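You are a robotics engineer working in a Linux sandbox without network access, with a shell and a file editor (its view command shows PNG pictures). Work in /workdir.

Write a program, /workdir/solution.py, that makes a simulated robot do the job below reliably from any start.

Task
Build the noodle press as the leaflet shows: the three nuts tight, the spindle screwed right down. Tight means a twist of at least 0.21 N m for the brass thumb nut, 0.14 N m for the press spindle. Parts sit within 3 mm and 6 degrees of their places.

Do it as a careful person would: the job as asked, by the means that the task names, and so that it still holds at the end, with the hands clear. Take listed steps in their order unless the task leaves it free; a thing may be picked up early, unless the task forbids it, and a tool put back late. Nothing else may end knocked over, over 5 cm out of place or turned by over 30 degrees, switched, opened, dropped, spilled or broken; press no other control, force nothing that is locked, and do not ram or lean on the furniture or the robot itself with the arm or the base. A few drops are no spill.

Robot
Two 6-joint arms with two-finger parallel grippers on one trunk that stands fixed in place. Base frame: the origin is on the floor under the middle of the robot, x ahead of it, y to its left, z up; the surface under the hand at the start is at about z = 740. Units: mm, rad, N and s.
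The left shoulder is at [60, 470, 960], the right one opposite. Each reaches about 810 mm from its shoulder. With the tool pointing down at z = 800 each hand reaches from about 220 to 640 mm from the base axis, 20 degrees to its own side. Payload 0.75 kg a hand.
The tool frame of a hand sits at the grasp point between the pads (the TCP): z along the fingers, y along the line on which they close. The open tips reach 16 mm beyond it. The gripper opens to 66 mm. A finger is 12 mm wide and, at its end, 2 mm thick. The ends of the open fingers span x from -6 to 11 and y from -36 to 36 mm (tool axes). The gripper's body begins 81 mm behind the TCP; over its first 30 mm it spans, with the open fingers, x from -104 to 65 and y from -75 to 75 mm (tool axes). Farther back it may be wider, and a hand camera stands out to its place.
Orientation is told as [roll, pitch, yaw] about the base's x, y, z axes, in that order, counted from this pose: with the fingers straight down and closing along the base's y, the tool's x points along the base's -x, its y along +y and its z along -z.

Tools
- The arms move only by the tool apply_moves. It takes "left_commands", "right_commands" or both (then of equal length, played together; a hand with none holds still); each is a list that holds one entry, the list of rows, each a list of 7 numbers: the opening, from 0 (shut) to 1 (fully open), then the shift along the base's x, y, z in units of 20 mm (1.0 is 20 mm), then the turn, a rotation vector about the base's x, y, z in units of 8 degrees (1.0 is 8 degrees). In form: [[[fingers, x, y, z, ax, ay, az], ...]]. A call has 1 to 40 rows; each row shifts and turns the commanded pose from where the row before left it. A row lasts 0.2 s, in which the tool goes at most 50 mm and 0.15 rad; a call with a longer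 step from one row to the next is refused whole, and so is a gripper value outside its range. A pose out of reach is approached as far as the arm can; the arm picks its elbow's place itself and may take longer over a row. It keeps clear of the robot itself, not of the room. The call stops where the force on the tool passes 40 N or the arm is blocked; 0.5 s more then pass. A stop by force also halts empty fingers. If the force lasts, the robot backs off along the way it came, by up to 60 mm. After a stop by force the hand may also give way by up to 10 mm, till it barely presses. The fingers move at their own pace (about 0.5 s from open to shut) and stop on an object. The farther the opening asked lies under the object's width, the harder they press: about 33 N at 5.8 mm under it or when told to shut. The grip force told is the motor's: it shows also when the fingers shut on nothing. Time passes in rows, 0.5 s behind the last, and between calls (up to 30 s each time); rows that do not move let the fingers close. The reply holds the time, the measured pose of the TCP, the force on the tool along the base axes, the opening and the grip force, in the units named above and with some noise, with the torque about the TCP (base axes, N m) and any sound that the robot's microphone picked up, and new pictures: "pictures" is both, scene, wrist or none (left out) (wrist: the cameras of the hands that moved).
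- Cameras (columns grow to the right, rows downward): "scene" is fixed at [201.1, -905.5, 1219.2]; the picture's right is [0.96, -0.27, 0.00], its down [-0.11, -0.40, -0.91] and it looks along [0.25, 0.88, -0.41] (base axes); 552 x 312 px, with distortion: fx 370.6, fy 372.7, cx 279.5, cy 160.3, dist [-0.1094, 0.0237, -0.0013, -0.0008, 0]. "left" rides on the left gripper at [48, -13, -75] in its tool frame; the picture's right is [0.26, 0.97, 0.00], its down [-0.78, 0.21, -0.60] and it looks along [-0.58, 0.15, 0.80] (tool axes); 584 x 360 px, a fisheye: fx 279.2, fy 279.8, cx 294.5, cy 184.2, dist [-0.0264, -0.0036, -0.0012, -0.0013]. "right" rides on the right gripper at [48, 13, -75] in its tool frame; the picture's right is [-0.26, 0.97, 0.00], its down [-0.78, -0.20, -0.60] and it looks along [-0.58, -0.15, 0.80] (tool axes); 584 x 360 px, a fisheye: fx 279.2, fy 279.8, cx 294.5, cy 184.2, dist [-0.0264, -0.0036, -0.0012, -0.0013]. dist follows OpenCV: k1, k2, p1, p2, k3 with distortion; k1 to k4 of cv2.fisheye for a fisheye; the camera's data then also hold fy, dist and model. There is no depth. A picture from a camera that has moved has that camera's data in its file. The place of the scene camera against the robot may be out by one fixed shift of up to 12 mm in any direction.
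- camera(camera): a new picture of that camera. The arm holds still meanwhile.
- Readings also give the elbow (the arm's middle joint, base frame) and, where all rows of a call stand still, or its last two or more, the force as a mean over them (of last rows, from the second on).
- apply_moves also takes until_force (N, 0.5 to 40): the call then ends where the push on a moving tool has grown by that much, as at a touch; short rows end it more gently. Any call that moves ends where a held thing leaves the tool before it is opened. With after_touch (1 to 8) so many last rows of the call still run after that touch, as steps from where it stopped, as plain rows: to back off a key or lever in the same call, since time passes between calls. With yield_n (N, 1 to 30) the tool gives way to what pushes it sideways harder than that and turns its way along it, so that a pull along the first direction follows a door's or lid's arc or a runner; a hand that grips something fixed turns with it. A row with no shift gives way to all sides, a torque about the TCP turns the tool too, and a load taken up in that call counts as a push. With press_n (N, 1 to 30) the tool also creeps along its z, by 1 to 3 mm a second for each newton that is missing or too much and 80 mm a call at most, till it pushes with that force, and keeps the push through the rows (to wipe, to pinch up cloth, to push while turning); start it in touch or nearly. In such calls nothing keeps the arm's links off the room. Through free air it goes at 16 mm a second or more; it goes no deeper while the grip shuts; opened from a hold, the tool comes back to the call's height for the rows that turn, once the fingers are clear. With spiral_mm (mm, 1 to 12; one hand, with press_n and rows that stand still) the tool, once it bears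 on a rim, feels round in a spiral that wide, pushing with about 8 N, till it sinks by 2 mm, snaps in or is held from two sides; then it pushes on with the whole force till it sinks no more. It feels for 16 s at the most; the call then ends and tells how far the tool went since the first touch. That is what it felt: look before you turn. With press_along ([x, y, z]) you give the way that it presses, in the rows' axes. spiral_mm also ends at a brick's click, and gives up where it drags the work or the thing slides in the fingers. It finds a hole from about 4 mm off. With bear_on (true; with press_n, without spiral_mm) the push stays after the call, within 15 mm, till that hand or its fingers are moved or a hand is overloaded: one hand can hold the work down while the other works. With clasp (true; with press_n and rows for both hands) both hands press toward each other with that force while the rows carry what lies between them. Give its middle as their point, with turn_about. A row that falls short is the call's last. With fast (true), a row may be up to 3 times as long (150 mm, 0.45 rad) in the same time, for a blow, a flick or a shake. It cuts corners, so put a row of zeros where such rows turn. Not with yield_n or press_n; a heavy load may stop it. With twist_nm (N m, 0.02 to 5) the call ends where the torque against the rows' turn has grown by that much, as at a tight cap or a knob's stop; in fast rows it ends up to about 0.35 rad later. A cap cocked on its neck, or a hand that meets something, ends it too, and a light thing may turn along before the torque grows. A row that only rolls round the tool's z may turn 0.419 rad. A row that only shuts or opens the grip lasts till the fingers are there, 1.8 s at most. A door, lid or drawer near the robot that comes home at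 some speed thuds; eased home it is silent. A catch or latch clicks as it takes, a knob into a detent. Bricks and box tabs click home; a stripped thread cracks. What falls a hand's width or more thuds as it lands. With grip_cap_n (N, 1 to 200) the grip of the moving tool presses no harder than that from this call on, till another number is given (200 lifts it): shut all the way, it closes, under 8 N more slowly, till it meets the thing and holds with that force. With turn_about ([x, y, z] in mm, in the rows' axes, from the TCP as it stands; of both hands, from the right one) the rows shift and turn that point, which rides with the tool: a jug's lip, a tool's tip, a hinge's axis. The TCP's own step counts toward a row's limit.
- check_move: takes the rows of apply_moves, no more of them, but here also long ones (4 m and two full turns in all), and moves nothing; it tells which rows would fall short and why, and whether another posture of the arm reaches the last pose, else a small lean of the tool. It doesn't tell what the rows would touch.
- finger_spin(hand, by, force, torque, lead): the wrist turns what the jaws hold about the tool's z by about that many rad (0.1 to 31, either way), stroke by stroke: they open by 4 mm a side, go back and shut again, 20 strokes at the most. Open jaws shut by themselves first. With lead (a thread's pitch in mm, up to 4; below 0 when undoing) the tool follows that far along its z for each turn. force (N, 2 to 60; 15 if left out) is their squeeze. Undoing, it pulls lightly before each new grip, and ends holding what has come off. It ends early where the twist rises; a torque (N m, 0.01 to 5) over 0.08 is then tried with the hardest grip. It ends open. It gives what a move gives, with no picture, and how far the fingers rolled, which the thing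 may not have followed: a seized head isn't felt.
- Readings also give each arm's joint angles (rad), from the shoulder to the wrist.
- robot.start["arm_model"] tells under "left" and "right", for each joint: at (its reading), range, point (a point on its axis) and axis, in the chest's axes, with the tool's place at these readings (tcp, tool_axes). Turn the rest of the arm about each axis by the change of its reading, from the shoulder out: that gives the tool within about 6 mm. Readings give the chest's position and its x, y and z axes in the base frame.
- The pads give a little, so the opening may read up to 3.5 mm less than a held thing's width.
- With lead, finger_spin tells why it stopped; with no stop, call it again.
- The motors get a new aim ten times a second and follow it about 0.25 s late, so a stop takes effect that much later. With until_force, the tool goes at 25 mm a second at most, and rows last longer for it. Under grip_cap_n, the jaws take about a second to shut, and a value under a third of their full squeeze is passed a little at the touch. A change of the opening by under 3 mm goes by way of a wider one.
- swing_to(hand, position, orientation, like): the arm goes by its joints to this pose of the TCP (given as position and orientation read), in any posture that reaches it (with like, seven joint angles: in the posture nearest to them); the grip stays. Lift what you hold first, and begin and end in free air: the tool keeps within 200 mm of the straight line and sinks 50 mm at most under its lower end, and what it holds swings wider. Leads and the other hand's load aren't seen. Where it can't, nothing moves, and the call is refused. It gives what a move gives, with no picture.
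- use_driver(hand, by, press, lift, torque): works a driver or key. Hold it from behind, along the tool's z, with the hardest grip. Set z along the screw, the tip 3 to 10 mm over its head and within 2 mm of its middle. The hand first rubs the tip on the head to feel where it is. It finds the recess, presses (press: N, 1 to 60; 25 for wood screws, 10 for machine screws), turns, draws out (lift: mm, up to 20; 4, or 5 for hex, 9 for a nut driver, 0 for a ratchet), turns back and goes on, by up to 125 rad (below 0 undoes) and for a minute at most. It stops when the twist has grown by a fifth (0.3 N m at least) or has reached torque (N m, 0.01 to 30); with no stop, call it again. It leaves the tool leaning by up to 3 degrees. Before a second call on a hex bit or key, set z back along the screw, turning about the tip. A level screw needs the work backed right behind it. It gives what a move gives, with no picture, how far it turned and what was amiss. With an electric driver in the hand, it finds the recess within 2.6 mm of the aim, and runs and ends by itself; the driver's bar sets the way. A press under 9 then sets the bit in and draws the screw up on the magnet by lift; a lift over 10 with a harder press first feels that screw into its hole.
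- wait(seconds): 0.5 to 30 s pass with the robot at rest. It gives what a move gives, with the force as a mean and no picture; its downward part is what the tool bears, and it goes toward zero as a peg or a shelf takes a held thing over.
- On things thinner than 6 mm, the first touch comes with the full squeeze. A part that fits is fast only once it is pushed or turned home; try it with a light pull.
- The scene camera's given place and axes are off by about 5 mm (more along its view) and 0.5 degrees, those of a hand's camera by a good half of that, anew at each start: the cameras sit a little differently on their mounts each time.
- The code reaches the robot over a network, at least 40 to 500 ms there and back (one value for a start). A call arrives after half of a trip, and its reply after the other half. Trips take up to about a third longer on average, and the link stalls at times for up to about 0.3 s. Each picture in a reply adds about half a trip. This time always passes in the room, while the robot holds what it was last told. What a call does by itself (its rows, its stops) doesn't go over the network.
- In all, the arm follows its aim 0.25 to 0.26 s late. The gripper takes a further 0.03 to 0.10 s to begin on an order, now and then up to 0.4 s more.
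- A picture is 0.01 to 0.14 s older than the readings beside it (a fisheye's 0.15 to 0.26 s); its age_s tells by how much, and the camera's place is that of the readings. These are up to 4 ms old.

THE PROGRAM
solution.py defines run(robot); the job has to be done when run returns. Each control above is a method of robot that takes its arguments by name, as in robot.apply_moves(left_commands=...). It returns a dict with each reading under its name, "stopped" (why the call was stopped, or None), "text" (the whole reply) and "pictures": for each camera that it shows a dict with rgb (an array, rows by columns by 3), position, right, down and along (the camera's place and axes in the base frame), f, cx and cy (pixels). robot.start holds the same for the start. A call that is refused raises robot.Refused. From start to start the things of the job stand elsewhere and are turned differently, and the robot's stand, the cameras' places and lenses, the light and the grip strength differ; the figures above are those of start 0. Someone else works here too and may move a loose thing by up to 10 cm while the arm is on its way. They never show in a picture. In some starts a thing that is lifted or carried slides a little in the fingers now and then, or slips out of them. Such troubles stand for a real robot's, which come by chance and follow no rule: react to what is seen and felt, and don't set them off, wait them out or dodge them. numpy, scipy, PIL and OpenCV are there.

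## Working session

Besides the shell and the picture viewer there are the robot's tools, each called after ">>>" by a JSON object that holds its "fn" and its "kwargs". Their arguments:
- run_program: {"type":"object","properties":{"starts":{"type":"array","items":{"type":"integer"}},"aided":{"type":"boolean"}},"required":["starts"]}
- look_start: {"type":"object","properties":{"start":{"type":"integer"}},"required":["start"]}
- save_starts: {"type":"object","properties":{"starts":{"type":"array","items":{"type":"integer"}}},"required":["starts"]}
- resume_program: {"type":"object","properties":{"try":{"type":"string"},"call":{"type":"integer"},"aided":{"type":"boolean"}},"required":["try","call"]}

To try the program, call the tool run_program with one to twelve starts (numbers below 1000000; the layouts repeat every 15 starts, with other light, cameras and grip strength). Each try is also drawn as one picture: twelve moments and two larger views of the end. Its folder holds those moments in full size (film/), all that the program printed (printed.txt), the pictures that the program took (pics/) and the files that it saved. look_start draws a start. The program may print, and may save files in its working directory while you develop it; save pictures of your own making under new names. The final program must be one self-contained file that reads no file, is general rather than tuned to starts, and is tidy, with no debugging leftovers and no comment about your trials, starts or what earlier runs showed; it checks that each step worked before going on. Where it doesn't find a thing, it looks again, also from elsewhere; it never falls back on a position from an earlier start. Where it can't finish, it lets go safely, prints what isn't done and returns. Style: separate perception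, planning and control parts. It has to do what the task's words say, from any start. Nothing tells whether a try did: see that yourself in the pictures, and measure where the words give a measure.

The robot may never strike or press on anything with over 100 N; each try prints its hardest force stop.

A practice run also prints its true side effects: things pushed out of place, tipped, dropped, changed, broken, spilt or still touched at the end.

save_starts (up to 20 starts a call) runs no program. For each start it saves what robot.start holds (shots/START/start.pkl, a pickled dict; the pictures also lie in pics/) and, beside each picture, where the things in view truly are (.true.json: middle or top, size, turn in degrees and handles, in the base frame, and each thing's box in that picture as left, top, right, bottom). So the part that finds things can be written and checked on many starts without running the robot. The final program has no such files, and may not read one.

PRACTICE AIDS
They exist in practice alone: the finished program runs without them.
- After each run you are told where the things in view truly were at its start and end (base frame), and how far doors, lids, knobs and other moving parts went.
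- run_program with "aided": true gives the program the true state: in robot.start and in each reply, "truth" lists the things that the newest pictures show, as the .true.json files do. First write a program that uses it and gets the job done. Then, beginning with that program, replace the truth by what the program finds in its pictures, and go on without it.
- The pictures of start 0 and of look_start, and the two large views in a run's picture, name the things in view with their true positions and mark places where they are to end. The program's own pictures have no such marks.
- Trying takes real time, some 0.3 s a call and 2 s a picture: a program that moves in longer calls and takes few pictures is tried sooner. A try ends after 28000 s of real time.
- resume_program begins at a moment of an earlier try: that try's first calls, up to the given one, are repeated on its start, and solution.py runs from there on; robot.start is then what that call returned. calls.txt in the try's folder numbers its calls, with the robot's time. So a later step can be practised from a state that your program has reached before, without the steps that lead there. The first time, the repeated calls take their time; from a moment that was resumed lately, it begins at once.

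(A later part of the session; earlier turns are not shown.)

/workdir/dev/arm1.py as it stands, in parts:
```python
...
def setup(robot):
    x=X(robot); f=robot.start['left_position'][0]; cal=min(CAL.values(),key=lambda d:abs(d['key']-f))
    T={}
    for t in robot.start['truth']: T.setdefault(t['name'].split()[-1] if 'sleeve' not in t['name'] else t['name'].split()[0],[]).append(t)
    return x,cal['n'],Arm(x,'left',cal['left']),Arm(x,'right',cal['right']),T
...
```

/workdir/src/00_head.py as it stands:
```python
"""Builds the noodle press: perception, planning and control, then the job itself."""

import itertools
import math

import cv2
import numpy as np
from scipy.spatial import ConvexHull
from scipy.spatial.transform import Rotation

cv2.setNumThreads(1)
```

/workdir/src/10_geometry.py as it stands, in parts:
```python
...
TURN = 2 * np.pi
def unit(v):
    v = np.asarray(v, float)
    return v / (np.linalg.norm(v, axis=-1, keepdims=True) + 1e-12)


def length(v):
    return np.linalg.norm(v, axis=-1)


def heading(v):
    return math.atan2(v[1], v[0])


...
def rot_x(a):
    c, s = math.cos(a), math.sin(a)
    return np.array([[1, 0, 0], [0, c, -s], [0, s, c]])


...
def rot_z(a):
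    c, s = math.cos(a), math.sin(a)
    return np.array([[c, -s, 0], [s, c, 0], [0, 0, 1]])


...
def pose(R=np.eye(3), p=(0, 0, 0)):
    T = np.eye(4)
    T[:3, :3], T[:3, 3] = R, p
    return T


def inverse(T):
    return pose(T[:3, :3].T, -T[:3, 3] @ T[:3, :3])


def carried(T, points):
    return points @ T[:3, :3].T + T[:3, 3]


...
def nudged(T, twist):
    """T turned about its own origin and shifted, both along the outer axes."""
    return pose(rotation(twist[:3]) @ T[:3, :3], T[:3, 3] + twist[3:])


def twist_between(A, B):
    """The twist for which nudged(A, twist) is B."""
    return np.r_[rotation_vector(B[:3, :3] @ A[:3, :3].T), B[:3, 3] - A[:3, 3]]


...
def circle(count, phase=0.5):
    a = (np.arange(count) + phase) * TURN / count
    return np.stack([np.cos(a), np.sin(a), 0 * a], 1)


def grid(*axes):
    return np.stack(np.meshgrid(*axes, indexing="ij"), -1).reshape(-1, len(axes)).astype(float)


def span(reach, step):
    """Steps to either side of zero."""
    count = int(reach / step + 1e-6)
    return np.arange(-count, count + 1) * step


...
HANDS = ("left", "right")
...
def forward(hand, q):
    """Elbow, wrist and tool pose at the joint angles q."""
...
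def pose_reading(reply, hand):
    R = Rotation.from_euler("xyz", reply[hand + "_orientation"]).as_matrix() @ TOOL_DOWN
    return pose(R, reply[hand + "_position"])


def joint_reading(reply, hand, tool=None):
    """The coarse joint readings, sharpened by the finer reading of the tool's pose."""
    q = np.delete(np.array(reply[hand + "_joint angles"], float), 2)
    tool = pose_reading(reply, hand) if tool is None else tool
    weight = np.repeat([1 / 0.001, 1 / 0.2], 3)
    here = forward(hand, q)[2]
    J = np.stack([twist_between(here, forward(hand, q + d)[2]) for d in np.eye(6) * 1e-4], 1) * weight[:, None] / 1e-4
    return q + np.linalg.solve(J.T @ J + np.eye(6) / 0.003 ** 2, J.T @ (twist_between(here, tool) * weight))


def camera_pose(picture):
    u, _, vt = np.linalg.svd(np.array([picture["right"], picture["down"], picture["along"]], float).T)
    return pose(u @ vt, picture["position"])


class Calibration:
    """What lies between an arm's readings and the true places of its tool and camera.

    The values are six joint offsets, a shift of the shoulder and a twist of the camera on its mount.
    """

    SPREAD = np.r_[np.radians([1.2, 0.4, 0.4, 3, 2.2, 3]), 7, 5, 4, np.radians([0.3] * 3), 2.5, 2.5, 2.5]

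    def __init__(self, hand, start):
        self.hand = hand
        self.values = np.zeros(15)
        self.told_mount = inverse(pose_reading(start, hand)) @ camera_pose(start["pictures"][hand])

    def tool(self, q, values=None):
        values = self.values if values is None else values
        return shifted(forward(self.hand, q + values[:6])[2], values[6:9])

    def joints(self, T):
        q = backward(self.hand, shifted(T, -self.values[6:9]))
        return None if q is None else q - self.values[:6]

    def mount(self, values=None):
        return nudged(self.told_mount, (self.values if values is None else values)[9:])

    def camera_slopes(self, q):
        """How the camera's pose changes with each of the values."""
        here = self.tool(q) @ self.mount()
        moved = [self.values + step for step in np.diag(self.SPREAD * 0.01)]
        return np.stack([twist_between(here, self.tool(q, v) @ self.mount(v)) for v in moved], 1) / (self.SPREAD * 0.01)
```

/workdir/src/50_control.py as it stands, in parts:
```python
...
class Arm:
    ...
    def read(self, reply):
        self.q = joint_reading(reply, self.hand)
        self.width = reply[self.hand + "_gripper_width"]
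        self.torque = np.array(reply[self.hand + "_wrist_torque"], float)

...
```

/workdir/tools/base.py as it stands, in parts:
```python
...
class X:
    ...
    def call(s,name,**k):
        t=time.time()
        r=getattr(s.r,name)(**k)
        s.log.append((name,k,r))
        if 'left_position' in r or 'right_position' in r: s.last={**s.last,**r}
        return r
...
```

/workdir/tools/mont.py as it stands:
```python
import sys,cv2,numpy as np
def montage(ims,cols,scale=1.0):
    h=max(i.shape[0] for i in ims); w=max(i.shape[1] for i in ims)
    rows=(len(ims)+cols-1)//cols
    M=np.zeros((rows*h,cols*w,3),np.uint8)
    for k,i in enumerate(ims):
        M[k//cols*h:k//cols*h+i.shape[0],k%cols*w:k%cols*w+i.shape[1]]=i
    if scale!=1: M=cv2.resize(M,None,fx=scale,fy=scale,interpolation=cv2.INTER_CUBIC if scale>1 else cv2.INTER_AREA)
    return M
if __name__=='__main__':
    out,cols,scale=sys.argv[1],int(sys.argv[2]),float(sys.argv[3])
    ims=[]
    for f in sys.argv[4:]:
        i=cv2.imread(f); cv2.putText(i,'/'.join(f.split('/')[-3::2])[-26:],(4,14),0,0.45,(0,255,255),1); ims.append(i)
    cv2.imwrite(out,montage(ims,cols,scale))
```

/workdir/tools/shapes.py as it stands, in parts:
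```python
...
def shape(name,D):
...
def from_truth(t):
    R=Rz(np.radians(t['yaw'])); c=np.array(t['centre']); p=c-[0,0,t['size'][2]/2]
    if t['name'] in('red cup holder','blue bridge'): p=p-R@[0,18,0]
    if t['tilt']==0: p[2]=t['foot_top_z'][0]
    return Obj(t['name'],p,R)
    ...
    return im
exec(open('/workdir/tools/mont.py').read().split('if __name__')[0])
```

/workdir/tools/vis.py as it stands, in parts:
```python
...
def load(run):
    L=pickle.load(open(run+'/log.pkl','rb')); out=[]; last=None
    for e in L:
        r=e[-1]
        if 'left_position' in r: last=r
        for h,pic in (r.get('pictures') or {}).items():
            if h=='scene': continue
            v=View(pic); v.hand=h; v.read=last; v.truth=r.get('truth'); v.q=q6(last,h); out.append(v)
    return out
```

>>> {"fn": "run_program", "kwargs": {"starts": [42,43,44], "aided": true}}

```text
start 42: the program ran to its end; ended at 47 s after 24 calls; force stops 0; side effects: none; picture: runs/014_start42/film.png
truly, at the start (base frame, mm): iron press foot middle [528.0, -91.0, 814.0], turned -95.0 degrees; catch dish middle [316.0, -452.0, 761.0], turned -83.0 degrees; long steel sleeve middle [436.0, 198.0, 780.0], turned 162.0 degrees; short black sleeve middle [353.0, -4.0, 749.0], turned 180.0 degrees; long steel sleeve middle [314.0, -78.0, 770.0], turned -123.0 degrees; short black sleeve middle [366.0, 124.0, 772.0], turned -72.0 degrees; long steel sleeve middle [382.0, -86.0, 770.0], turned -32.0 degrees; short black sleeve middle [316.0, 289.0, 772.0], turned -138.0 degrees; red cup holder middle [623.0, 260.0, 754.0], turned -58.0 degrees; brass noodle cup middle [345.0, -330.0, 775.0], turned -53.0 degrees; piston middle [301.0, 139.0, 781.0], turned -2.0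 degrees; blue bridge middle [518.0, -385.0, 762.0], turned 170.0 degrees; brass thumb nut middle [590.0, 96.0, 757.0], turned 63.0 degrees; brass thumb nut middle [521.0, 132.0, 757.0], turned -10.0 degrees; brass thumb nut middle [450.0, 67.0, 757.0], turned -90.0 degrees; press spindle middle [517.0, -277.0, 782.0], turned -90.0 degrees
truly, at the end (base frame, mm): iron press foot middle [528.0, -91.0, 814.0], turned -95.0 degrees; catch dish middle [316.0, -452.0, 761.0], turned -83.0 degrees; long steel sleeve middle [436.0, 198.0, 780.0], turned 162.0 degrees; short black sleeve middle [353.0, -4.0, 749.0], turned 180.0 degrees; long steel sleeve middle [314.0, -78.0, 770.0], turned -123.0 degrees; short black sleeve middle [366.0, 124.0, 772.0], turned -72.0 degrees; long steel sleeve middle [382.0, -86.0, 770.0], turned -32.0 degrees; short black sleeve middle [316.0, 289.0, 772.0], turned -138.0 degrees; red cup holder middle [623.0, 260.0, 754.0], turned -58.0 degrees; brass noodle cup middle [345.0, -330.0, 775.0], turned -53.0 degrees; piston middle [301.0, 139.0, 781.0], turned -2.0 degrees; blue bridge middle [518.0, -385.0, 762.0], turned 170.0 degrees; brass thumb nut middle [590.0, 96.0, 757.0], turned 63.0 degrees; brass thumb nut middle [521.0, 132.0, 757.0], turned -10.0 degrees; brass thumb nut middle [450.0, 67.0, 757.0], turned -90.0 degrees; press spindle middle [517.0, -277.0, 782.0], turned -90.0 degrees
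45.9

start 43: the program ran to its end; ended at 50 s after 24 calls; force stops 0; side effects: none; picture: runs/014_start43/film.png
truly, at the start (base frame, mm): iron press foot middle [484.0, -105.0, 814.0], turned -84.0 degrees; catch dish middle [417.0, -516.0, 760.0], turned -92.0 degrees; long steel sleeve middle [385.0, 347.0, 770.0], turned -61.0 degrees; short black sleeve middle [398.0, 249.0, 772.0], turned -22.0 degrees; long steel sleeve middle [333.0, 18.0, 770.0], turned -104.0 degrees; short black sleeve middle [290.0, -47.0, 762.0], turned -86.0 degrees; long steel sleeve middle [308.0, 282.0, 780.0], turned 104.0 degrees; short black sleeve middle [408.0, 287.0, 772.0], turned -26.0 degrees; red cup holder middle [536.0, 246.0, 754.0], turned 58.0 degrees; brass noodle cup middle [362.0, -274.0, 775.0], turned 48.0 degrees; piston middle [320.0, -161.0, 771.0], turned -108.0 degrees; blue bridge middle [636.0, -432.0, 760.0], turned -133.0 degrees; brass thumb nut middle [545.0, 114.0, 757.0], turned 53.0 degrees; brass thumb nut middle [525.0, 46.0, 757.0], turned 152.0 degrees; brass thumb nut middle [454.0, 90.0, 757.0], turned 77.0 degrees; press spindle middle [560.0, -264.0, 782.0], turned 98.0 degrees
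truly, at the end (base frame, mm): iron press foot middle [484.0, -105.0, 814.0], turned -84.0 degrees; catch dish middle [417.0, -516.0, 760.0], turned -92.0 degrees; long steel sleeve middle [385.0, 347.0, 770.0], turned -61.0 degrees; short black sleeve middle [398.0, 249.0, 772.0], turned -22.0 degrees; long steel sleeve middle [333.0, 18.0, 770.0], turned -104.0 degrees; short black sleeve middle [290.0, -47.0, 762.0], turned -86.0 degrees; long steel sleeve middle [308.0, 282.0, 780.0], turned 104.0 degrees; short black sleeve middle [408.0, 287.0, 772.0], turned -26.0 degrees; red cup holder middle [536.0, 246.0, 754.0], turned 58.0 degrees; brass noodle cup middle [362.0, -274.0, 775.0], turned 48.0 degrees; piston middle [320.0, -161.0, 771.0], turned -108.0 degrees; blue bridge middle [636.0, -432.0, 760.0], turned -133.0 degrees; brass thumb nut middle [545.0, 114.0, 757.0], turned 53.0 degrees; brass thumb nut middle [525.0, 46.0, 757.0], turned 152.0 degrees; brass thumb nut middle [454.0, 90.0, 757.0], turned 77.0 degrees; press spindle middle [560.0, -264.0, 782.0], turned 98.0 degrees
48.6

start 44: the program ran to its end; ended at 43 s after 24 calls; force stops 0; side effects: none; picture: runs/014_start44/film.png
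truly, at the start (base frame, mm): iron press foot middle [493.0, -99.0, 814.0], turned 89.0 degrees; catch dish middle [359.0, -420.0, 761.0], turned 103.0 degrees; long steel sleeve middle [628.0, 170.0, 770.0], turned 26.0 degrees; short black sleeve middle [423.0, 325.0, 762.0], turned 149.0 degrees; long steel sleeve middle [358.0, -36.0, 770.0], turned 15.0 degrees; short black sleeve middle [302.0, -23.0, 762.0], turned -110.0 degrees; long steel sleeve middle [299.0, 175.0, 780.0], turned -67.0 degrees; short black sleeve middle [490.0, 55.0, 772.0], turned -121.0 degrees; red cup holder middle [530.0, 217.0, 754.0], turned -90.0 degrees; brass noodle cup middle [338.0, -254.0, 775.0], turned -5.0 degrees; piston middle [320.0, 38.0, 781.0], turned 168.0 degrees; blue bridge middle [517.0, -452.0, 762.0], turned -83.0 degrees; brass thumb nut middle [599.0, 115.0, 757.0], turned -81.0 degrees; brass thumb nut middle [486.0, 111.0, 757.0], turned -1.0 degrees; brass thumb nut middle [443.0, 72.0, 757.0], turned -90.0 degrees; press spindle middle [473.0, -280.0, 782.0], turned 120.0 degrees
truly, at the end (base frame, mm): iron press foot middle [493.0, -99.0, 814.0], turned 89.0 degrees; catch dish middle [359.0, -420.0, 761.0], turned 103.0 degrees; long steel sleeve middle [628.0, 170.0, 770.0], turned 26.0 degrees; short black sleeve middle [423.0, 325.0, 762.0], turned 149.0 degrees; long steel sleeve middle [358.0, -36.0, 770.0], turned 15.0 degrees; short black sleeve middle [302.0, -23.0, 762.0], turned -110.0 degrees; long steel sleeve middle [299.0, 175.0, 780.0], turned -67.0 degrees; short black sleeve middle [490.0, 55.0, 772.0], turned -121.0 degrees; red cup holder middle [530.0, 217.0, 754.0], turned -90.0 degrees; brass noodle cup middle [338.0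, -254.0, 775.0], turned -5.0 degrees; piston middle [320.0, 38.0, 781.0], turned 168.0 degrees; blue bridge middle [517.0, -452.0, 762.0], turned -83.0 degrees; brass thumb nut middle [599.0, 115.0, 757.0], turned -81.0 degrees; brass thumb nut middle [486.0, 111.0, 757.0], turned -1.0 degrees; brass thumb nut middle [443.0, 72.0, 757.0], turned -90.0 degrees; press spindle middle [473.0, -280.0, 782.0], turned 120.0 degrees
42.7
```

```bash
cd /workdir; python3 tools/mont.py view/a.png 4 0.8 $(ls runs/013_start30/pics/*left.png | tail -8) $(ls runs/013_start30/pics/*right.png | tail -8)
```

```text
(no output)
```

View /workdir/view/a.png

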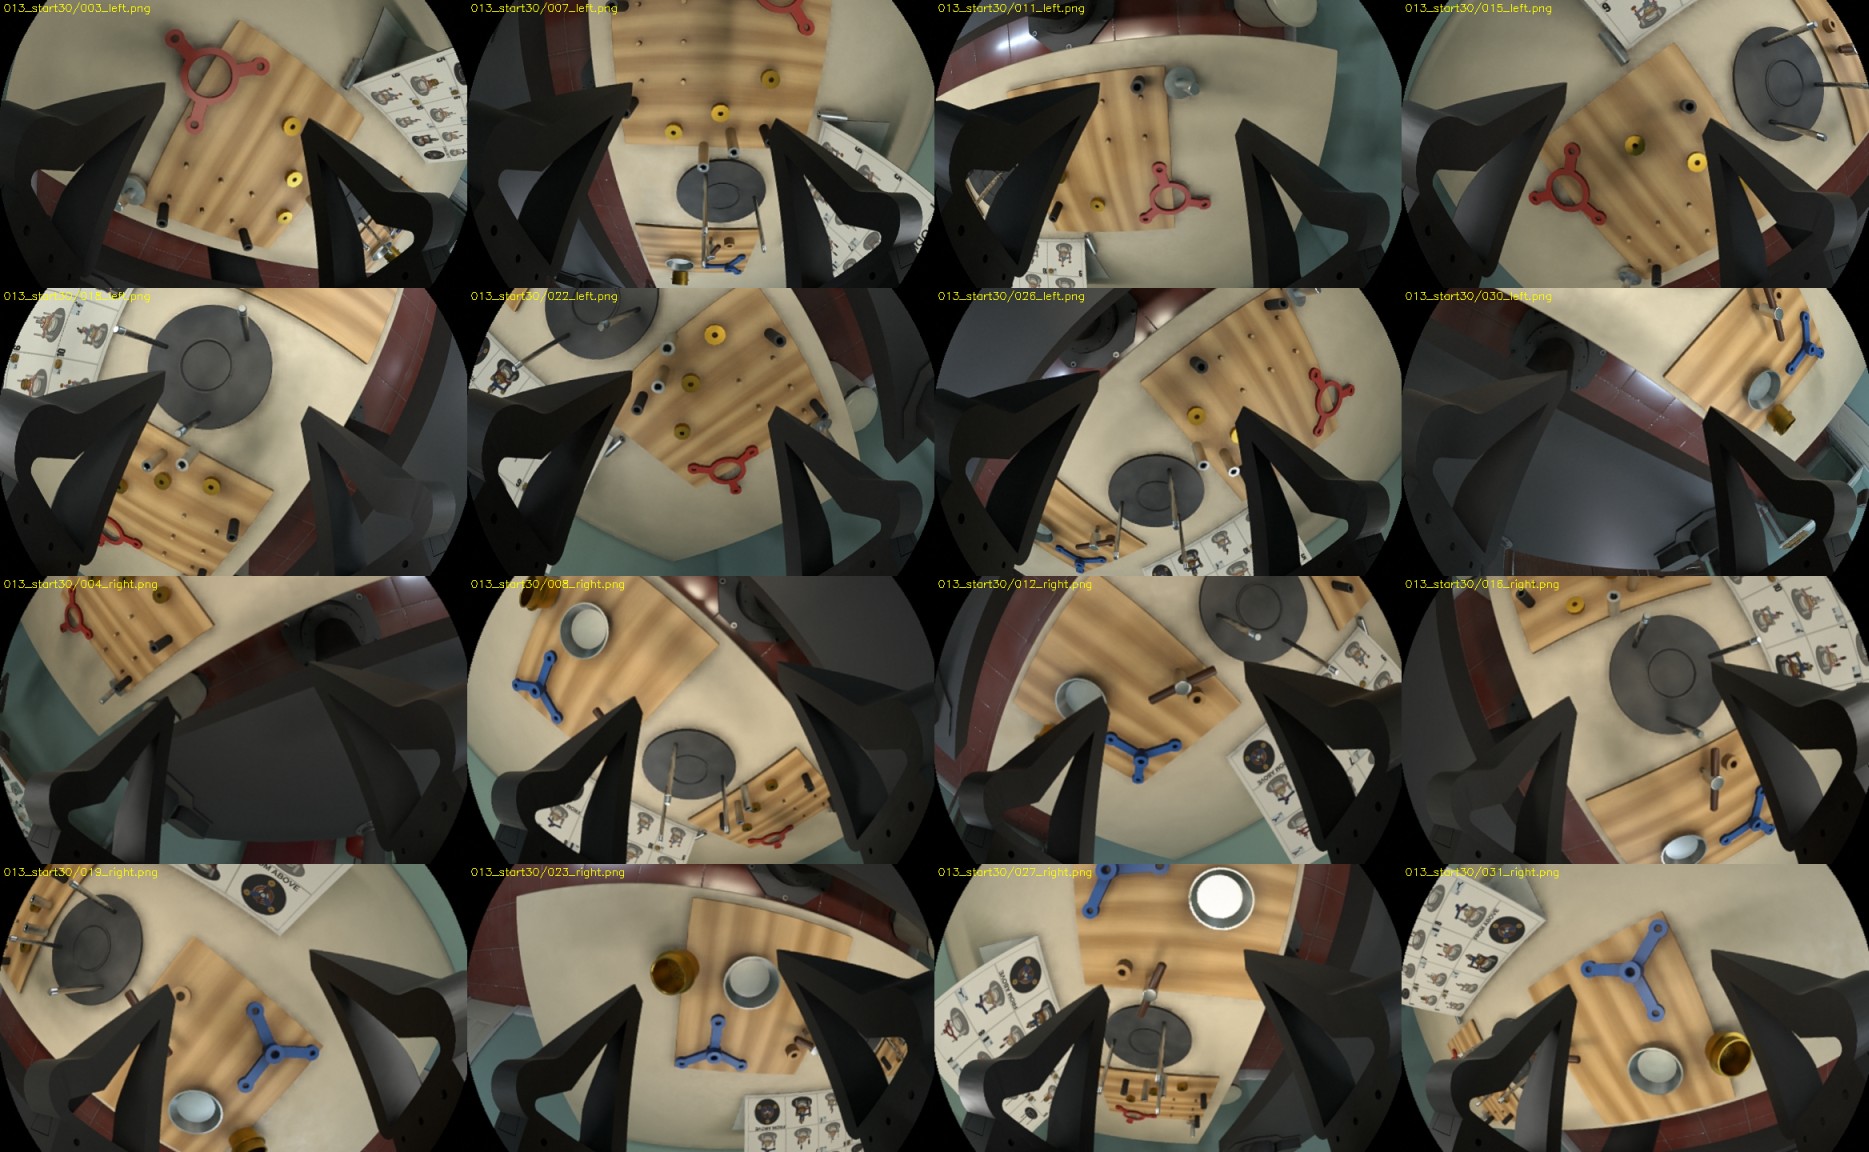

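```bash
cd /workdir; python3 - <<'E'
import re
s=open('src/10_geometry.py').read()
a=s.index('def joint_reading'); b=s.index('def camera_pose')
s=s[:a]+'''def sharpened(hand, q, tool):
    """Coarsely read joint angles, sharpened by the finer reading of the tool's pose."""
    weight = np.repeat([1 / 0.001, 1 / 0.2], 3)
    here = forward(hand, q)[2]
    J = np.stack([twist_between(here, forward(hand, q + d)[2]) for d in np.eye(6) * 1e-4], 1) * weight[:, None] / 1e-4
    return q + np.linalg.solve(J.T @ J + np.eye(6) / 0.003 ** 2, J.T @ (twist_between(here, tool) * weight))


def joint_reading(reply, hand):
    return sharpened(hand, np.delete(np.array(reply[hand + "_joint angles"], float), 2), pose_reading(reply, hand))


'''+s[b:]
s=s.replace('''    SPREAD = np.r_[np.radians([1.2, 0.4, 0.4, 3, 2.2, 3]), 7, 5, 4, np.radians([0.3] * 3), 2.5, 2.5, 2.5]

''','')
s=s.replace('''        self.values = np.zeros(15)
''','''        self.values, self.expected = np.zeros(15), np.zeros(15)
        self.spread = np.r_[np.radians([1.2, 0.4, 0.4, 3, 2.2, 3]), 7, 5, 4, np.radians([0.3] * 3), 2.5, 2.5, 2.5]
''').replace('self.SPREAD','self.spread')
s+='''

FINGER_TIP = 16.0
FINGER_CORNERS = {"toe": (8.33, 0.43, 16.38), "heel": (-1.37, -0.1, 14.44), "back": (-27.66, 7.23, -58), "knee": (19.83, 27.61, -43)}
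FINGER_EDGES = [("toe", "heel", 0.25, 0.75, 3), ("heel", "back", 0.04, 0.75, 24), ("toe", "knee", 0.06, 0.6, 20)]
FINGER_PIECES = [
    np.array([*FINGER_CORNERS.values(), (19.8, 5.5, -43), (-26, 30, -58), (23, 5.5, -58), (23, 30, -58)]),
    np.array([(19 + 8.5 * c, t, -49 + 8.5 * s) for c, s, _ in circle(8) for t in (5.5, 29)]),
    grid([-30, 23], [8, 35], [-85, -58]),
]


def on_fingers(points, width):
    """Points given as (x, distance from the pad, z) on either finger, in the tool's frame."""
    return [(points + [0, width / 2, 0]) * [1, side, 1] for side in (1, -1)]
'''
open('src/10_geometry.py','w').write(s)
E
cat > src/20_models.py <<'E'


# ======================================================================================
# The things of the job: their shapes, and where they are
# ======================================================================================

TABLE_Z, BOARD_Z = 740.0, 750.0
INSET, OUTSET = 0.2, 0.05


def cone_span(start, way, radii, z, near, far):
    """The stretch of each ray, within near and far, that lies inside a cone about the z axis."""
    flare = (radii[1] - radii[0]) / (z[1] - z[0])
    radius, growth = radii[0] + flare * (start[:, 2] - z[0]), flare * way[:, 2]
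    a = way[:, 0] ** 2 + way[:, 1] ** 2 - growth ** 2 + 1e-12
    b = start[:, 0] * way[:, 0] + start[:, 1] * way[:, 1] - radius * growth
    square = b * b - a * (start[:, 0] ** 2 + start[:, 1] ** 2 - radius ** 2)
    root = np.sqrt(np.maximum(square, 0))
    first, second = (-b - root) / a, (-b + root) / a
    enter = np.where((a > 0) | (growth > 0), first, -np.inf)
    leave = np.where((a > 0) | (growth <= 0), second, np.inf)
    return np.maximum(enter, near), np.where(square < 0, -np.inf, np.minimum(leave, far))


def steps_between(a, b, spacing, least=1):
    count = max(least, int(round(float(length(np.atleast_1d(np.subtract(b, a)))) / spacing)))
    return a + np.multiply.outer((np.arange(count) + 0.5) / count, np.subtract(b, a))


def ring(radius, z, spacing):
    return circle(max(8, int(TURN * radius / spacing))) * radius + [0, 0, z]


class Tube:
    """A cylinder or cone about its own z axis, with a bore that ends at `floor`."""

    def __init__(self, radius, z, bore=0.0, floor=None, at=np.eye(4), ends=(0, 1)):
        self.radii, self.bores, self.z = np.ones(2) * radius, np.ones(2) * bore, z
        self.bore_z = (z[0] if floor is None else floor, z[1])
        self.at, self.back, self.ends = at, inverse(at), ends

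    def edges(self, eye, spacing):
        eye = carried(self.back, eye)
        rims = [(r[i], z[i]) for r, z in ((self.radii, self.z), (self.bores, self.bore_z)) for i in self.ends if r[i]]
        points = [ring(r, z, spacing) for r, z in rims]
        tangents = [p[:, [1, 0, 2]] * [-1 / r, 1 / r, 0] for p, (r, _) in zip(points, rims)]
        height = self.z[1] - self.z[0]
        cosine = (self.radii[0] + (self.radii[1] - self.radii[0]) / height * (eye[2] - self.z[0])) / (length(eye[:2]) + 1e-9)
        if abs(cosine) < 1:
            along = max(spacing, spacing * length(eye) / (length(eye[:2]) + 1e-9))
            for side in (1, -1) if height > along / 2 else ():
                angle = heading(eye) + side * math.acos(cosine)
                low, high = (np.array([r * math.cos(angle), r * math.sin(angle), z]) for r, z in zip(self.radii, self.z))
                points.append(steps_between(low, high, along))
                tangents.append(np.tile(unit(high - low), (len(points[-1]), 1)))
        return carried(self.at, np.vstack(points + [np.zeros((0, 3))])), np.vstack(tangents + [np.zeros((0, 3))]) @ self.at[:3, :3].T

    def hides(self, points, eye):
        start = carried(self.back, points)
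        way = carried(self.back, eye) - start
        low, high = ((z - start[:, 2]) / (way[:, 2] + 1e-12) for z in (self.z[0] - OUTSET, self.z[1] + OUTSET))
        near, far = np.maximum(np.minimum(low, high), 0), np.minimum(np.maximum(low, high), 1)
        near, far = cone_span(start, way, self.radii - INSET, self.z, near, far)
        if not self.bores[1]:
            return far > near
        enter, leave = cone_span(start, way, self.bores + INSET, self.bore_z, near, far)
        return (far > near) & ((enter > near) | (leave < far))

    def skin(self, spacing):
        walls = [(self.radii, self.z)] + [(self.bores, self.bore_z)] * int(self.bores[1] > 10)
        rings = [rz for r, z in walls for rz in np.linspace((r[0], z[0]), (r[1], z[1]), 2 + int((z[1] - z[0]) / spacing))]
        faces = [(self.bores[0] * (self.bore_z[0] == self.z[0]), self.radii[0], self.z[0] - 0.1), (self.bores[1], self.radii[1], self.z[1] + 0.1)]
        rings += [(r, z) for inner, outer, z in faces for r in steps_between(inner, outer, spacing)]
        return carried(self.at, np.vstack([ring(r, z, spacing) for r, z in rings]))


class Block:
    """A box; its edges count only along the given axes."""

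    def __init__(self, low, high, at=np.eye(4), axes=(0,)):
        self.low, self.high = np.array(low, float), np.array(high, float)
        self.at, self.back, self.axes = at, inverse(at), axes

    def edges(self, eye, spacing):
        corners = grid(*zip(self.low, self.high))
        lines = [(c, axis) for axis in self.axes for c in corners if c[axis] == self.low[axis]]
        points = [steps_between(c, c + np.eye(3)[axis] * (self.high - self.low), spacing) for c, axis in lines]
        tangents = [np.tile(self.at[:3, axis], (len(p), 1)) for p, (_, axis) in zip(points, lines)]
        return carried(self.at, np.vstack(points)), np.vstack(tangents)

    def hides(self, points, eye):
        start = carried(self.back, points)
        way = carried(self.back, eye) - start + 1e-12
        margin = np.array([INSET, INSET, -OUTSET])
        a, b = (self.low + margin - start) / way, (self.high - margin - start) / way
        return np.minimum(np.maximum(a, b).min(1), 1) > np.maximum(np.minimum(a, b).max(1), 0)

    def skin(self, spacing):
        low, high = self.low - 0.1 * Z, self.high + 0.1 * Z
        points = grid(*(np.linspace(a, b, 2 + int((b - a) / spacing)) for a, b in zip(low, high)))
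        return carried(self.at, points[((points == low) | (points == high)).any(1)])


class Kind:
    """A sort of thing: its solids about the middle of its underside, and its symmetry.

    `spokes` tells how often it repeats about its axis (0: it is round); `either_way` that both ends are alike.
    """

    def __init__(self, name, solids, colour, count=1, spokes=0, either_way=False, grain=3.5):
        self.name, self.solids, self.colour, self.count = name, solids, colour, count
        self.spokes, self.either_way = spokes, either_way
        self.skin = np.vstack([solid.skin(grain) for solid in solids])
        self.hull = self.skin[ConvexHull(self.skin).vertices]
        self.height, self.radius = self.skin[:, 2].max() - 0.1, length(self.skin[:, :2]).max()
        self.middle = Z * self.height / 2
        self.reach = length(self.skin - self.middle).max()

    def edges(self, eye, spacing):
        points, tangents = zip(*(solid.edges(eye, spacing) for solid in self.solids))
        return np.vstack(points), np.vstack(tangents)

    def hides(self, points, eye):
        return np.any([solid.hides(points, eye) for solid in self.solids], 0)


ROD_CIRCLE, ROD_TOP, FOOT_RADIUS, FOOT_HEIGHT = 70.5, 149.0, 95.0, 13.0
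SPOKES = [pose(rot_z(a)) for a in np.radians([90, 210, 330])]
RODS = [spoke @ pose(p=X * ROD_CIRCLE) for spoke in SPOKES]

FOOT = Kind("press foot", [Tube(FOOT_RADIUS, (0, FOOT_HEIGHT)), Tube(38.2, (FOOT_HEIGHT + 0.1, 15), 35.7, ends=(1,))]
            + [Tube(3.95, (FOOT_HEIGHT + 0.1, 143.5), at=rod) for rod in RODS]
            + [Tube(3.2, (143.6, ROD_TOP), at=rod, ends=(1,)) for rod in RODS], "dark", spokes=3, grain=5)
DISH = Kind("catch dish", [Tube((33.6, 44.7), (0, 23), (33, 42.1), floor=2)], "steel")
LONG_SLEEVE = Kind("long steel sleeve", [Tube(9, (0, 60), 4.55)], "steel", 3, either_way=True)
HOLDER = Kind("red cup holder", [Tube(39, (0, 8), 29.5)] + [Tube(12.8, (0, 8), 4.6, at=rod) for rod in RODS]
              + [Block((36, -8.7, 0), (63, 8.7, 8), spoke) for spoke in SPOKES], "red", spokes=3, either_way=True)
CUP = Kind("brass cup", [Tube(27.4, (0, 50), 25, floor=3), Tube(33, (28, 32), 27.3)], "brass")
PISTON = Kind("piston", [Tube(24, (0, 12)), Tube(8, (12.1, 62))], "steel")
SHORT_SLEEVE = Kind("short black sleeve", [Tube(9, (0, 45), 4.55)], "dark", 3, either_way=True)
BRIDGE = Kind("blue bridge", [Tube(15, (0, 24), 6.3)] + [Tube(13, (0, 9), 4.4, at=rod) for rod in RODS]
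              + [Block((11, -8.8, 0), (63, 8.8, 9), spoke) for spoke in SPOKES], "blue", spokes=3)
NUT = Kind("brass thumb nut", [Tube(14.1, (0, 15), 3.7)], "brass", 3, either_way=True)
SPINDLE = Kind("press spindle", [Tube(4.7, (0, 15), ends=(0,)), Tube(5.8, (15, 27.3), ends=()), Tube(10.2, (27.3, 64)),
                                 Tube(6.2, (-50, 50), at=pose(rot_x(np.pi / 2), Z * 54.3))], "dark", spokes=2)
PARTS = [DISH, LONG_SLEEVE, HOLDER, CUP, PISTON, SHORT_SLEEVE, BRIDGE, NUT, SPINDLE]

BOARD_HALF = np.array([165.0, 140.0])
BOARD = Kind("parts board", [Block((*-BOARD_HALF, 0), (*BOARD_HALF, BOARD_Z - TABLE_Z), axes=(0, 1))], "wood", spokes=2, grain=30)

FLAT = np.array([1e-4, 1e-4, 0.05, 2.0, 2.0, 0.05])


class Thing:
    """One thing, with its pose. Riders are the parts that have been mounted on it."""

    def __init__(self, kind, T, spread=FLAT):
        self.kind, self.T, self.riders = kind, T, []
        self.expect(spread)

    def expect(self, spread, frame=None):
        """Takes the pose as right within the spread, a twist about the frame's origin in the frame's axes."""
        frame = pose(p=self.T[:3, 3]) if frame is None else frame
        lever = np.block([[np.eye(3), np.zeros((3, 3))], [np.cross(np.eye(3), frame[:3, 3] - self.T[:3, 3]).T, np.eye(3)]])
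        self.expected, self.firmness = self.T, np.kron(np.eye(2), frame[:3, :3].T) @ lever / np.array(spread)[:, None]

    def move_to(self, T):
        for rider in self.riders:
            rider.T = T @ inverse(self.T) @ rider.T
        self.T = T

    @property
    def group(self):
        return [self] + self.riders

    @property
    def middle(self):
        return carried(self.T, self.kind.middle)

    @property
    def skin(self):
        return carried(self.T, self.kind.skin)

    def hides(self, points, eye):
        back = inverse(self.T)
        return self.kind.hides(carried(back, points), carried(back, eye))
E
cat > src/30_view.py <<'E'


# ======================================================================================
# Perception: pictures, and fitting shapes to their edges
# ======================================================================================

def sampled(image, pixels, border=cv2.BORDER_CONSTANT):
    """The image's values at an array of (column, row) pairs."""
    flat = np.asarray(pixels, np.float32).reshape(-1, 2)
    padded = np.resize(flat, (len(flat) // 1024 + 1, 1024, 2)) if len(flat) > 1024 else np.resize(flat, (1, len(flat) + 1, 2))
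    values = cv2.remap(image, padded, None, cv2.INTER_LINEAR, borderMode=border)
    return values.reshape(-1, *image.shape[2:])[:len(flat)].reshape(*np.shape(pixels)[:-1], *image.shape[2:])


def blurred(image, sigma):
    return cv2.GaussianBlur(image, (0, 0), sigma)


def ramp(values, zero, one):
    return np.clip((values - zero) / (one - zero), 0, 1)


class View:
    """A picture from a hand's camera. Its twist is the part of its pose that the calibration does not explain."""

    SPREAD = np.array([0.003, 0.003, 0.003, 0.9, 0.9, 0.9])

    def __init__(self, picture, calibration, q, width):
        self.rgb = np.asarray(picture["rgb"])
        self.focus, self.centre = np.array([picture["f"], picture["fy"]]), np.array([picture["cx"], picture["cy"]])
        self.distortion = np.array(picture["dist"])
        self.calibration, self.width = calibration, width
        self.q = sharpened(calibration.hand, q, camera_pose(picture) @ inverse(calibration.told_mount))
        self.twist = np.zeros(6)
        self.place()

    def place(self):
        self.pose = nudged(self.calibration.tool(self.q) @ self.calibration.mount(), self.twist)
        self.eye = self.pose[:3, 3]

    @property
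    def tool(self):
        return self.pose @ inverse(self.calibration.mount())

    def project(self, points, camera=None):
        camera = self.pose if camera is None else camera
        local = (points - camera[:3, 3]) @ camera[:3, :3]
        radius = np.hypot(local[..., 0], local[..., 1]) + 1e-9
        angle = np.arctan2(radius, local[..., 2])
        square, k = np.minimum(angle, 1.4) ** 2, self.distortion
        bent = angle * (1 + square * (k[0] + square * (k[1] + square * (k[2] + square * k[3]))))
        return local[..., :2] * (bent / radius)[..., None] * self.focus + self.centre

    def slopes(self, points, camera=None):
        """The points' pixels, and how these move per mm along each axis."""
        pixels = self.project(points + np.vstack([np.zeros(3), np.eye(3) * 0.01])[:, None], camera)
        return pixels[0], np.moveaxis(pixels[1:] - pixels[0], 0, -1) / 0.01

    @functools.cached_property
    def clear(self):
        """255 where the picture shows the room, 0 on the fingers and beyond the lens's circle."""
        rows, columns = self.rgb.shape[:2]
        mask = np.zeros((rows, columns), np.uint8)
        cv2.circle(mask, (columns // 2, rows // 2), int(0.485 * columns), 255, -1)
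        for piece in FINGER_PIECES:
            for corners in on_fingers(piece, self.width):
                points = np.linspace(corners[:, None], corners[None], 7).reshape(-1, 3)
                cv2.fillConvexPoly(mask, cv2.convexHull(self.project(points, self.calibration.mount()).astype(np.int32)), 0)
        return cv2.erode(mask, np.ones((5, 5), np.uint8), borderValue=0)

    def shows(self, pixels):
        return sampled(self.clear, pixels) == 255

    @functools.cached_property
    def white(self):
        """The brightness of well-lit ground."""
        return max(40.0, float(np.percentile(self.rgb[..., 1][self.clear > 0], 80)))

    @functools.cached_property
    def smooth(self):
        return blurred(self.rgb.astype(np.float32), 0.6)

    @functools.cached_property
    def grain(self):
        """The edges in the picture: their direction as a doubled angle, at a length that saturates with contrast."""
        image = blurred(np.sqrt(self.rgb.astype(np.float32) / self.white + 0.04), 0.9)
        gx, gy = (cv2.Sobel(image, -1, *order) / 8 for order in ((1, 0), (0, 1)))
        xx, yy, xy = (gx * gx).sum(2), (gy * gy).sum(2), (gx * gy).sum(2)
        field = np.stack([xx - yy, 2 * xy], -1) / (xx + yy + 0.022 ** 2)[..., None]
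        return field * (self.clear > 0)[..., None]

    def unhidden(self, points, blockers):
        """Which of the points are in the picture, with none of the blockers before them."""
        seen = self.shows(self.project(points))
        rays = unit(points - self.eye)
        for blocker in blockers:
            offset = blocker.middle - self.eye
            near = seen & (offset @ offset - (rays @ offset) ** 2 < blocker.kind.reach ** 2)
            if near.any():
                seen[near] = ~blocker.hides(points[near], self.eye)
        return seen

    def edges(self, thing, blockers=(), spacing=5.0):
        """Points on the edges of a thing and its riders that the picture should show, with their tangents."""
        points, tangents = [], []
        for part in thing.group:
            step = spacing * length(part.middle - self.eye) / self.focus[0]
            p, t = part.kind.edges(carried(inverse(part.T), self.eye), step * (2.5 if part.kind is BOARD else 1))
            points.append(carried(part.T, p))
            tangents.append(t @ part.T[:3, :3].T)
        points, tangents = np.vstack(points), np.vstack(tangents)
        seen = self.unhidden(points, {*thing.group, *blockers})
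        return points[seen], tangents[seen]


def edge_normals(slopes, tangents):
    along = unit(np.einsum("nij,nj->ni", slopes, tangents))
    return np.stack([-along[:, 1], along[:, 0]], 1)


def profiles(image, pixels, normals, offsets):
    """The image across each edge point, averaged a little along the edge."""
    line = pixels[:, None] + normals[:, None] * offsets[:, None]
    along = (normals[:, ::-1] * [1, -1])[:, None]
    return sampled(image, np.stack([line - 1.2 * along, line, line + 1.2 * along]), cv2.BORDER_REPLICATE).mean(0)


def nearest_edges(image, pixels, normals, sigma, faint):
    """How far along its normal each point lies from the likeliest edge near it, and how clear that edge is."""
    offsets = span(max(2, 2.5 * sigma) + 1, 0.5)
    values = profiles(image, pixels, normals, offsets)
    slope = length(values[:, 2:] - values[:, :-2])
    before, here, after = slope[:, :-2], slope[:, 1:-1], slope[:, 2:]
    merit = ((here >= after) & (here > before)) * here / (here + 4 * faint) * np.exp(-0.5 * (offsets[2:-2] / sigma) ** 2)
    best = np.arange(len(pixels)), merit.argmax(1)
    fraction = (before[best] - after[best]) / np.minimum(before[best] - 2 * here[best] + after[best], -1e-6)
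    clarity = (merit[best] > 0) * here[best] ** 2 / (here[best] ** 2 + (2 * faint) ** 2)
    return offsets[2:-2][best[1]] + np.clip(fraction / 4, -0.5, 0.5), clarity


def edge_gaps(view, thing, pixels, normals, sigma):
    return nearest_edges(view.smooth, pixels, normals, sigma, 0.02 * view.white)


def adjust(views, things, sigmas, blockers=(), cameras=True, calibrations=(), gaps=edge_gaps):
    """Moves the things, and if wished the cameras and calibrations, till the edges in the views agree with them.

    Each sigma gives one round, in which edges are sought about that many pixels off. Returns the share of each
    thing's edge points that met an edge, and their number.
    """
    blocks, size = {}, 0
    for owner in [*things, *(views if cameras else ()), *calibrations]:
        blocks[owner] = np.arange(size, size + (15 if owner in calibrations else 6))
        size += len(blocks[owner])
    levers = {view: view.calibration.camera_slopes(view.q) for view in views if view.calibration in blocks}
    for count, sigma in enumerate(sigmas):
        if count % 3 == 0:
            edges = {(view, thing): (*view.edges(thing, blockers), inverse(thing.T)) for view in views for thing in things}
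        H, b = np.zeros((size, size)), np.zeros(size)
        met = {thing: np.zeros(2) for thing in things}
        for (view, thing), (points, tangents, back) in edges.items():
            if len(points) < 4:
                continue
            moved = thing.T @ back
            points = carried(moved, points)
            pixels, slopes = view.slopes(points)
            normals = edge_normals(slopes, tangents @ moved[:3, :3].T)
            gap, clarity = gaps(view, thing, pixels, normals, sigma)
            met[thing] += (clarity * np.exp(-0.5 * (gap / 1.2) ** 2)).sum(), len(points)
            weight = clarity / (1 + (gap / (0.6 * sigma)) ** 2) / (0.4 + 0.2 * sigma) ** 2
            pull = np.einsum("ni,nij->nj", normals, slopes)
            columns = {thing: np.hstack([np.cross(points - thing.T[:3, 3], pull), pull])}
            if cameras:
                columns[view] = -np.hstack([np.cross(points - view.eye, pull), pull])
            if view in levers:
                columns[view.calibration] = columns[view] @ levers[view]
            A, index = np.hstack(list(columns.values())), np.concatenate([blocks[owner] for owner in columns])
            H[np.ix_(index, index)] += A.T @ (A * weight[:, None])
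            b[index] += A.T @ (weight * gap)
        for owner, index in blocks.items():
            if owner in things:
                firmness, off = owner.firmness, twist_between(owner.expected, owner.T)
            elif owner in calibrations:
                firmness, off = np.diag(1 / owner.spread), owner.values - owner.expected
            else:
                firmness, off = np.diag(1 / (View.SPREAD * max(1.0, sigma / 3))), owner.twist
            H[np.ix_(index, index)] += firmness.T @ firmness
            b[index] -= firmness.T @ firmness @ off
        step = np.linalg.solve(H, b)
        for thing in things:
            thing.move_to(nudged(thing.T, step[blocks[thing]]))
        for calibration in calibrations:
            calibration.values = calibration.values + step[blocks[calibration]]
        for view in views if cameras else ():
            view.twist = view.twist + step[blocks[view]]
            view.place()
    return {thing: (hits / (total + 8), total) for thing, (hits, total) in met.items()}


def calibrate_mount(views):
    """Finds how a camera sits on its hand from the outline of the open fingers."""
    view, calibration = views[0], views[0].calibration
    brightest = blurred(np.sort([v.rgb for v in views], 0)[-2].astype(np.float32), 0.6)
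    points, tangents = [], []
    for first, second, start, end, count in FINGER_EDGES:
        for a, b in on_fingers(np.array([FINGER_CORNERS[first], FINGER_CORNERS[second]]), view.width):
            points.append(a + np.linspace(start, end, count)[:, None] * (b - a))
            tangents.append(np.tile(unit(b - a), (count, 1)))
    points, tangents = np.vstack(points), np.vstack(tangents)
    for sigma in (10, 8, 6, 4, 3, 2, 1.5, 1, 1):
        mount = calibration.mount()
        pixels, slopes = view.slopes(points, mount)
        normals = edge_normals(slopes, tangents)
        gap, clarity = nearest_edges(brightest, pixels, normals, sigma, 8.0)
        weight = clarity / (1 + (gap / sigma) ** 2) / 0.5 ** 2
        pull = np.einsum("ni,nij->nj", normals, slopes)
        A, firmness = -np.hstack([np.cross(points - mount[:3, 3], pull), pull]), calibration.spread[9:] ** -2
        H = A.T @ (A * weight[:, None]) + np.diag(firmness)
        calibration.values[9:] += np.linalg.solve(H, A.T @ (weight * gap) - firmness * calibration.values[9:])
    calibration.expected[9:], calibration.spread[9:] = calibration.values[9:], np.repeat([0.001, 0.15], 3)
    return float(np.mean(clarity * (abs(gap) < 1)))
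E
sed -i 's/^import itertools/import functools\nimport itertools/' src/00_head.py
cat > tools/dev.py <<'E'
import glob,pickle,sys,time,os
_src=''.join(open(f).read() for f in sorted(glob.glob('/workdir/src/*.py')))
open('/tmp/all.py','w').write(_src)
exec(compile(_src,'/tmp/all.py','exec'))
exec(open('/workdir/tools/mont.py').read().split('if __name__')[0])
np.set_printoptions(suppress=True,linewidth=200,precision=2)
KINDS={'iron press foot':FOOT,'catch dish':DISH,'long steel sleeve':LONG_SLEEVE,'short black sleeve':SHORT_SLEEVE,'red cup holder':HOLDER,'brass noodle cup':CUP,'piston':PISTON,'blue bridge':BRIDGE,'brass thumb nut':NUT,'press spindle':SPINDLE}
def readlog(run):
    if os.path.exists(run+'/log.pkl'):
        return [('start',{},e[1]) if len(e)==2 else e for e in pickle.load(open(run+'/log.pkl','rb'))]
    f=open(run+'/log.pk','rb'); L=[]
    while True:
        try: L.append(pickle.load(f))
        except Exception: return L
def picture(p):
    return p if np.ndim(p['rgb'])==3 else {**p,'rgb':cv2.imdecode(p['rgb'],1)}
def loadviews(run,limit=999,first=False):
    L=readlog(run); C={h:Calibration(h,L[0][2]) for h in HANDS}; V=[]; last={}
    for i,(n,k,r) in enumerate(L):
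        if 'left_position' in r or 'right_position' in r: last={**last,**r}
        if i==0 and not first: continue
        for h,p in (r.get('pictures') or {}).items():
            if h in HANDS and len(V)<limit:
                v=View(picture(p),C[h],joint_reading(last,h),last[h+'_gripper_width']); v.truth=r.get('truth'); v.call=i; V.append(v)
    return V,C
def truths(V):
    T=[]
    for v in V:
        for t in v.truth or []:
            if not any(u['name']==t['name'] and length(np.subtract(u['centre'],t['centre']))<6 for u in T): T.append(t)
    return T
def truemid(t):
    c=np.array(t['centre'],float)
    if KINDS.get(t['name']) in (HOLDER,BRIDGE): c=c-rot_z(np.radians(t['yaw']))@[0,17.6,0]
    return c
def truething(t):
    k=KINDS[t['name']]; p=truemid(t); p[2]=t['foot_top_z'][0]
    return Thing(k,pose(rot_z(np.radians(t['yaw'])),p))
def overlay(v,things,sc=1,blockers=None,mask=True,spacing=5):
    im=cv2.resize(v.rgb[...,::-1],None,fx=sc,fy=sc,interpolation=cv2.INTER_CUBIC).copy()
    if mask:
        cs,_=cv2.findContours(cv2.resize(v.clear,None,fx=sc,fy=sc),cv2.RETR_LIST,cv2.CHAIN_APPROX_NONE); cv2.drawContours(im,cs,-1,(255,0,255),1)
    bl=[p for t in things for p in t.group if p.kind is not BOARD] if blockers is None else blockers
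    for o in things:
        for q in (v.project(v.edges(o,bl,spacing)[0])+.5)*sc-.5: cv2.circle(im,(int(q[0]*8),int(q[1]*8)),6,(0,255,0),-1,cv2.LINE_AA,3)
    return im
SURV=sorted(glob.glob('/workdir/runs/01[34]_start*'))
E
cat > /tmp/t.py <<'E'
exec(open('/workdir/tools/dev.py').read())
for run in SURV:
    V,C=loadviews(run)
    for h in HANDS:
        t=time.time(); s=calibrate_mount([v for v in V if v.calibration.hand==h]); print(run[-2:],h,round(s,2),np.degrees(C[h].values[9:12]),C[h].values[12:],round(time.time()-t,2))
E
python3 /tmp/t.py
```

```text
30 left 0.97 [ 0.08 -0.02 -0.18] [-2.69  0.16  2.12] 0.05
30 right 0.97 [-0.21 -0.1   0.25] [ 1.12 -2.    1.74] 0.05
31 left 0.97 [-0.15  0.31 -0.31] [ 8.02 -1.66 -6.04] 0.04
31 right 0.95 [0.27 0.14 0.12] [-0.58  0.46 -1.04] 0.04
32 left 0.96 [-0.1  -0.13 -0.23] [ 0.31 -1.29 -1.12] 0.04
32 right 0.96 [-0.25  0.03  0.23] [ 2.72  0.52 -5.42] 0.04
33 left 0.97 [-0.27 -0.09 -0.06] [-0.17 -0.85 -2.2 ] 0.04
33 right 0.97 [ 0.39 -0.11  0.24] [ 5.32 -2.67 -0.72] 0.04
34 left 0.94 [-0.25 -0.2  -0.3 ] [-2.03  1.83 -0.84] 0.04
34 right 0.96 [-0.21  0.23  0.17] [ 0.24 -4.14  1.17] 0.04
35 left 0.93 [-0.25  0.17 -0.39] [-4.5  -1.68  2.03] 0.04
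35 right 0.97 [ 0.13 -0.28 -0.07] [-2.07  0.1  -2.83] 0.04
36 left 0.97 [ 0.06 -0.07 -0.68] [ 2.03  0.15 -0.23] 0.04
36 right 0.97 [ 0.15 -0.03  0.04] [ 0.43  0.09 -0.41] 0.04
37 left 0.96 [-0.34  0.04 -0.22] [3.92 0.2  1.24] 0.04
37 right 0.96 [-0.    0.03 -0.08] [-2.46 -0.39 -1.58] 0.04
38 left 0.96 [-0.18 -0.02 -0.34] [-3.26 -1.38 -2.4 ] 0.04
38 right 0.96 [ 0.08 -0.1   0.2 ] [ 0.06 -2.33  5.47] 0.04
39 left 0.97 [-0.47 -0.13  0.09] [ 0.97 -2.23  0.51] 0.04
39 right 0.98 [ 0.15 -0.24  0.25] [ 2.13  3.53 -4.63] 0.04
40 left 0.96 [-0.14 -0.26 -0.22] [-2.16 -2.27  4.83] 0.04
40 right 0.94 [0.15 0.   0.39] [-2.65 -1.25  4.32] 0.04
41 left 0.96 [-0.09 -0.24 -0.1 ] [-1.1   0.15 -1.52] 0.04
41 right 0.54 [-0.07 -0.78 -1.69] [-3.31 -6.34  4.71] 0.04
42 left 0.94 [-0.19  0.    0.01] [-3.06 -1.66 -1.26] 0.04
42 right 0.93 [-0.19 -0.18  0.14] [ 1.43 -1.72 -2.56] 0.04
43 left 0.96 [-0.21 -0.25 -0.17] [-2.7   0.89  2.52] 0.04
43 right 0.97 [ 0.32 -0.13  0.22] [ 0.83  0.36 -2.03] 0.04
44 left 0.95 [-0.17 -0.04 -0.09] [ 0.01 -3.55 -3.92] 0.04
44 right 0.96 [0.09 0.08 0.19] [ 3.19 -0.88 -2.58] 0.04
```

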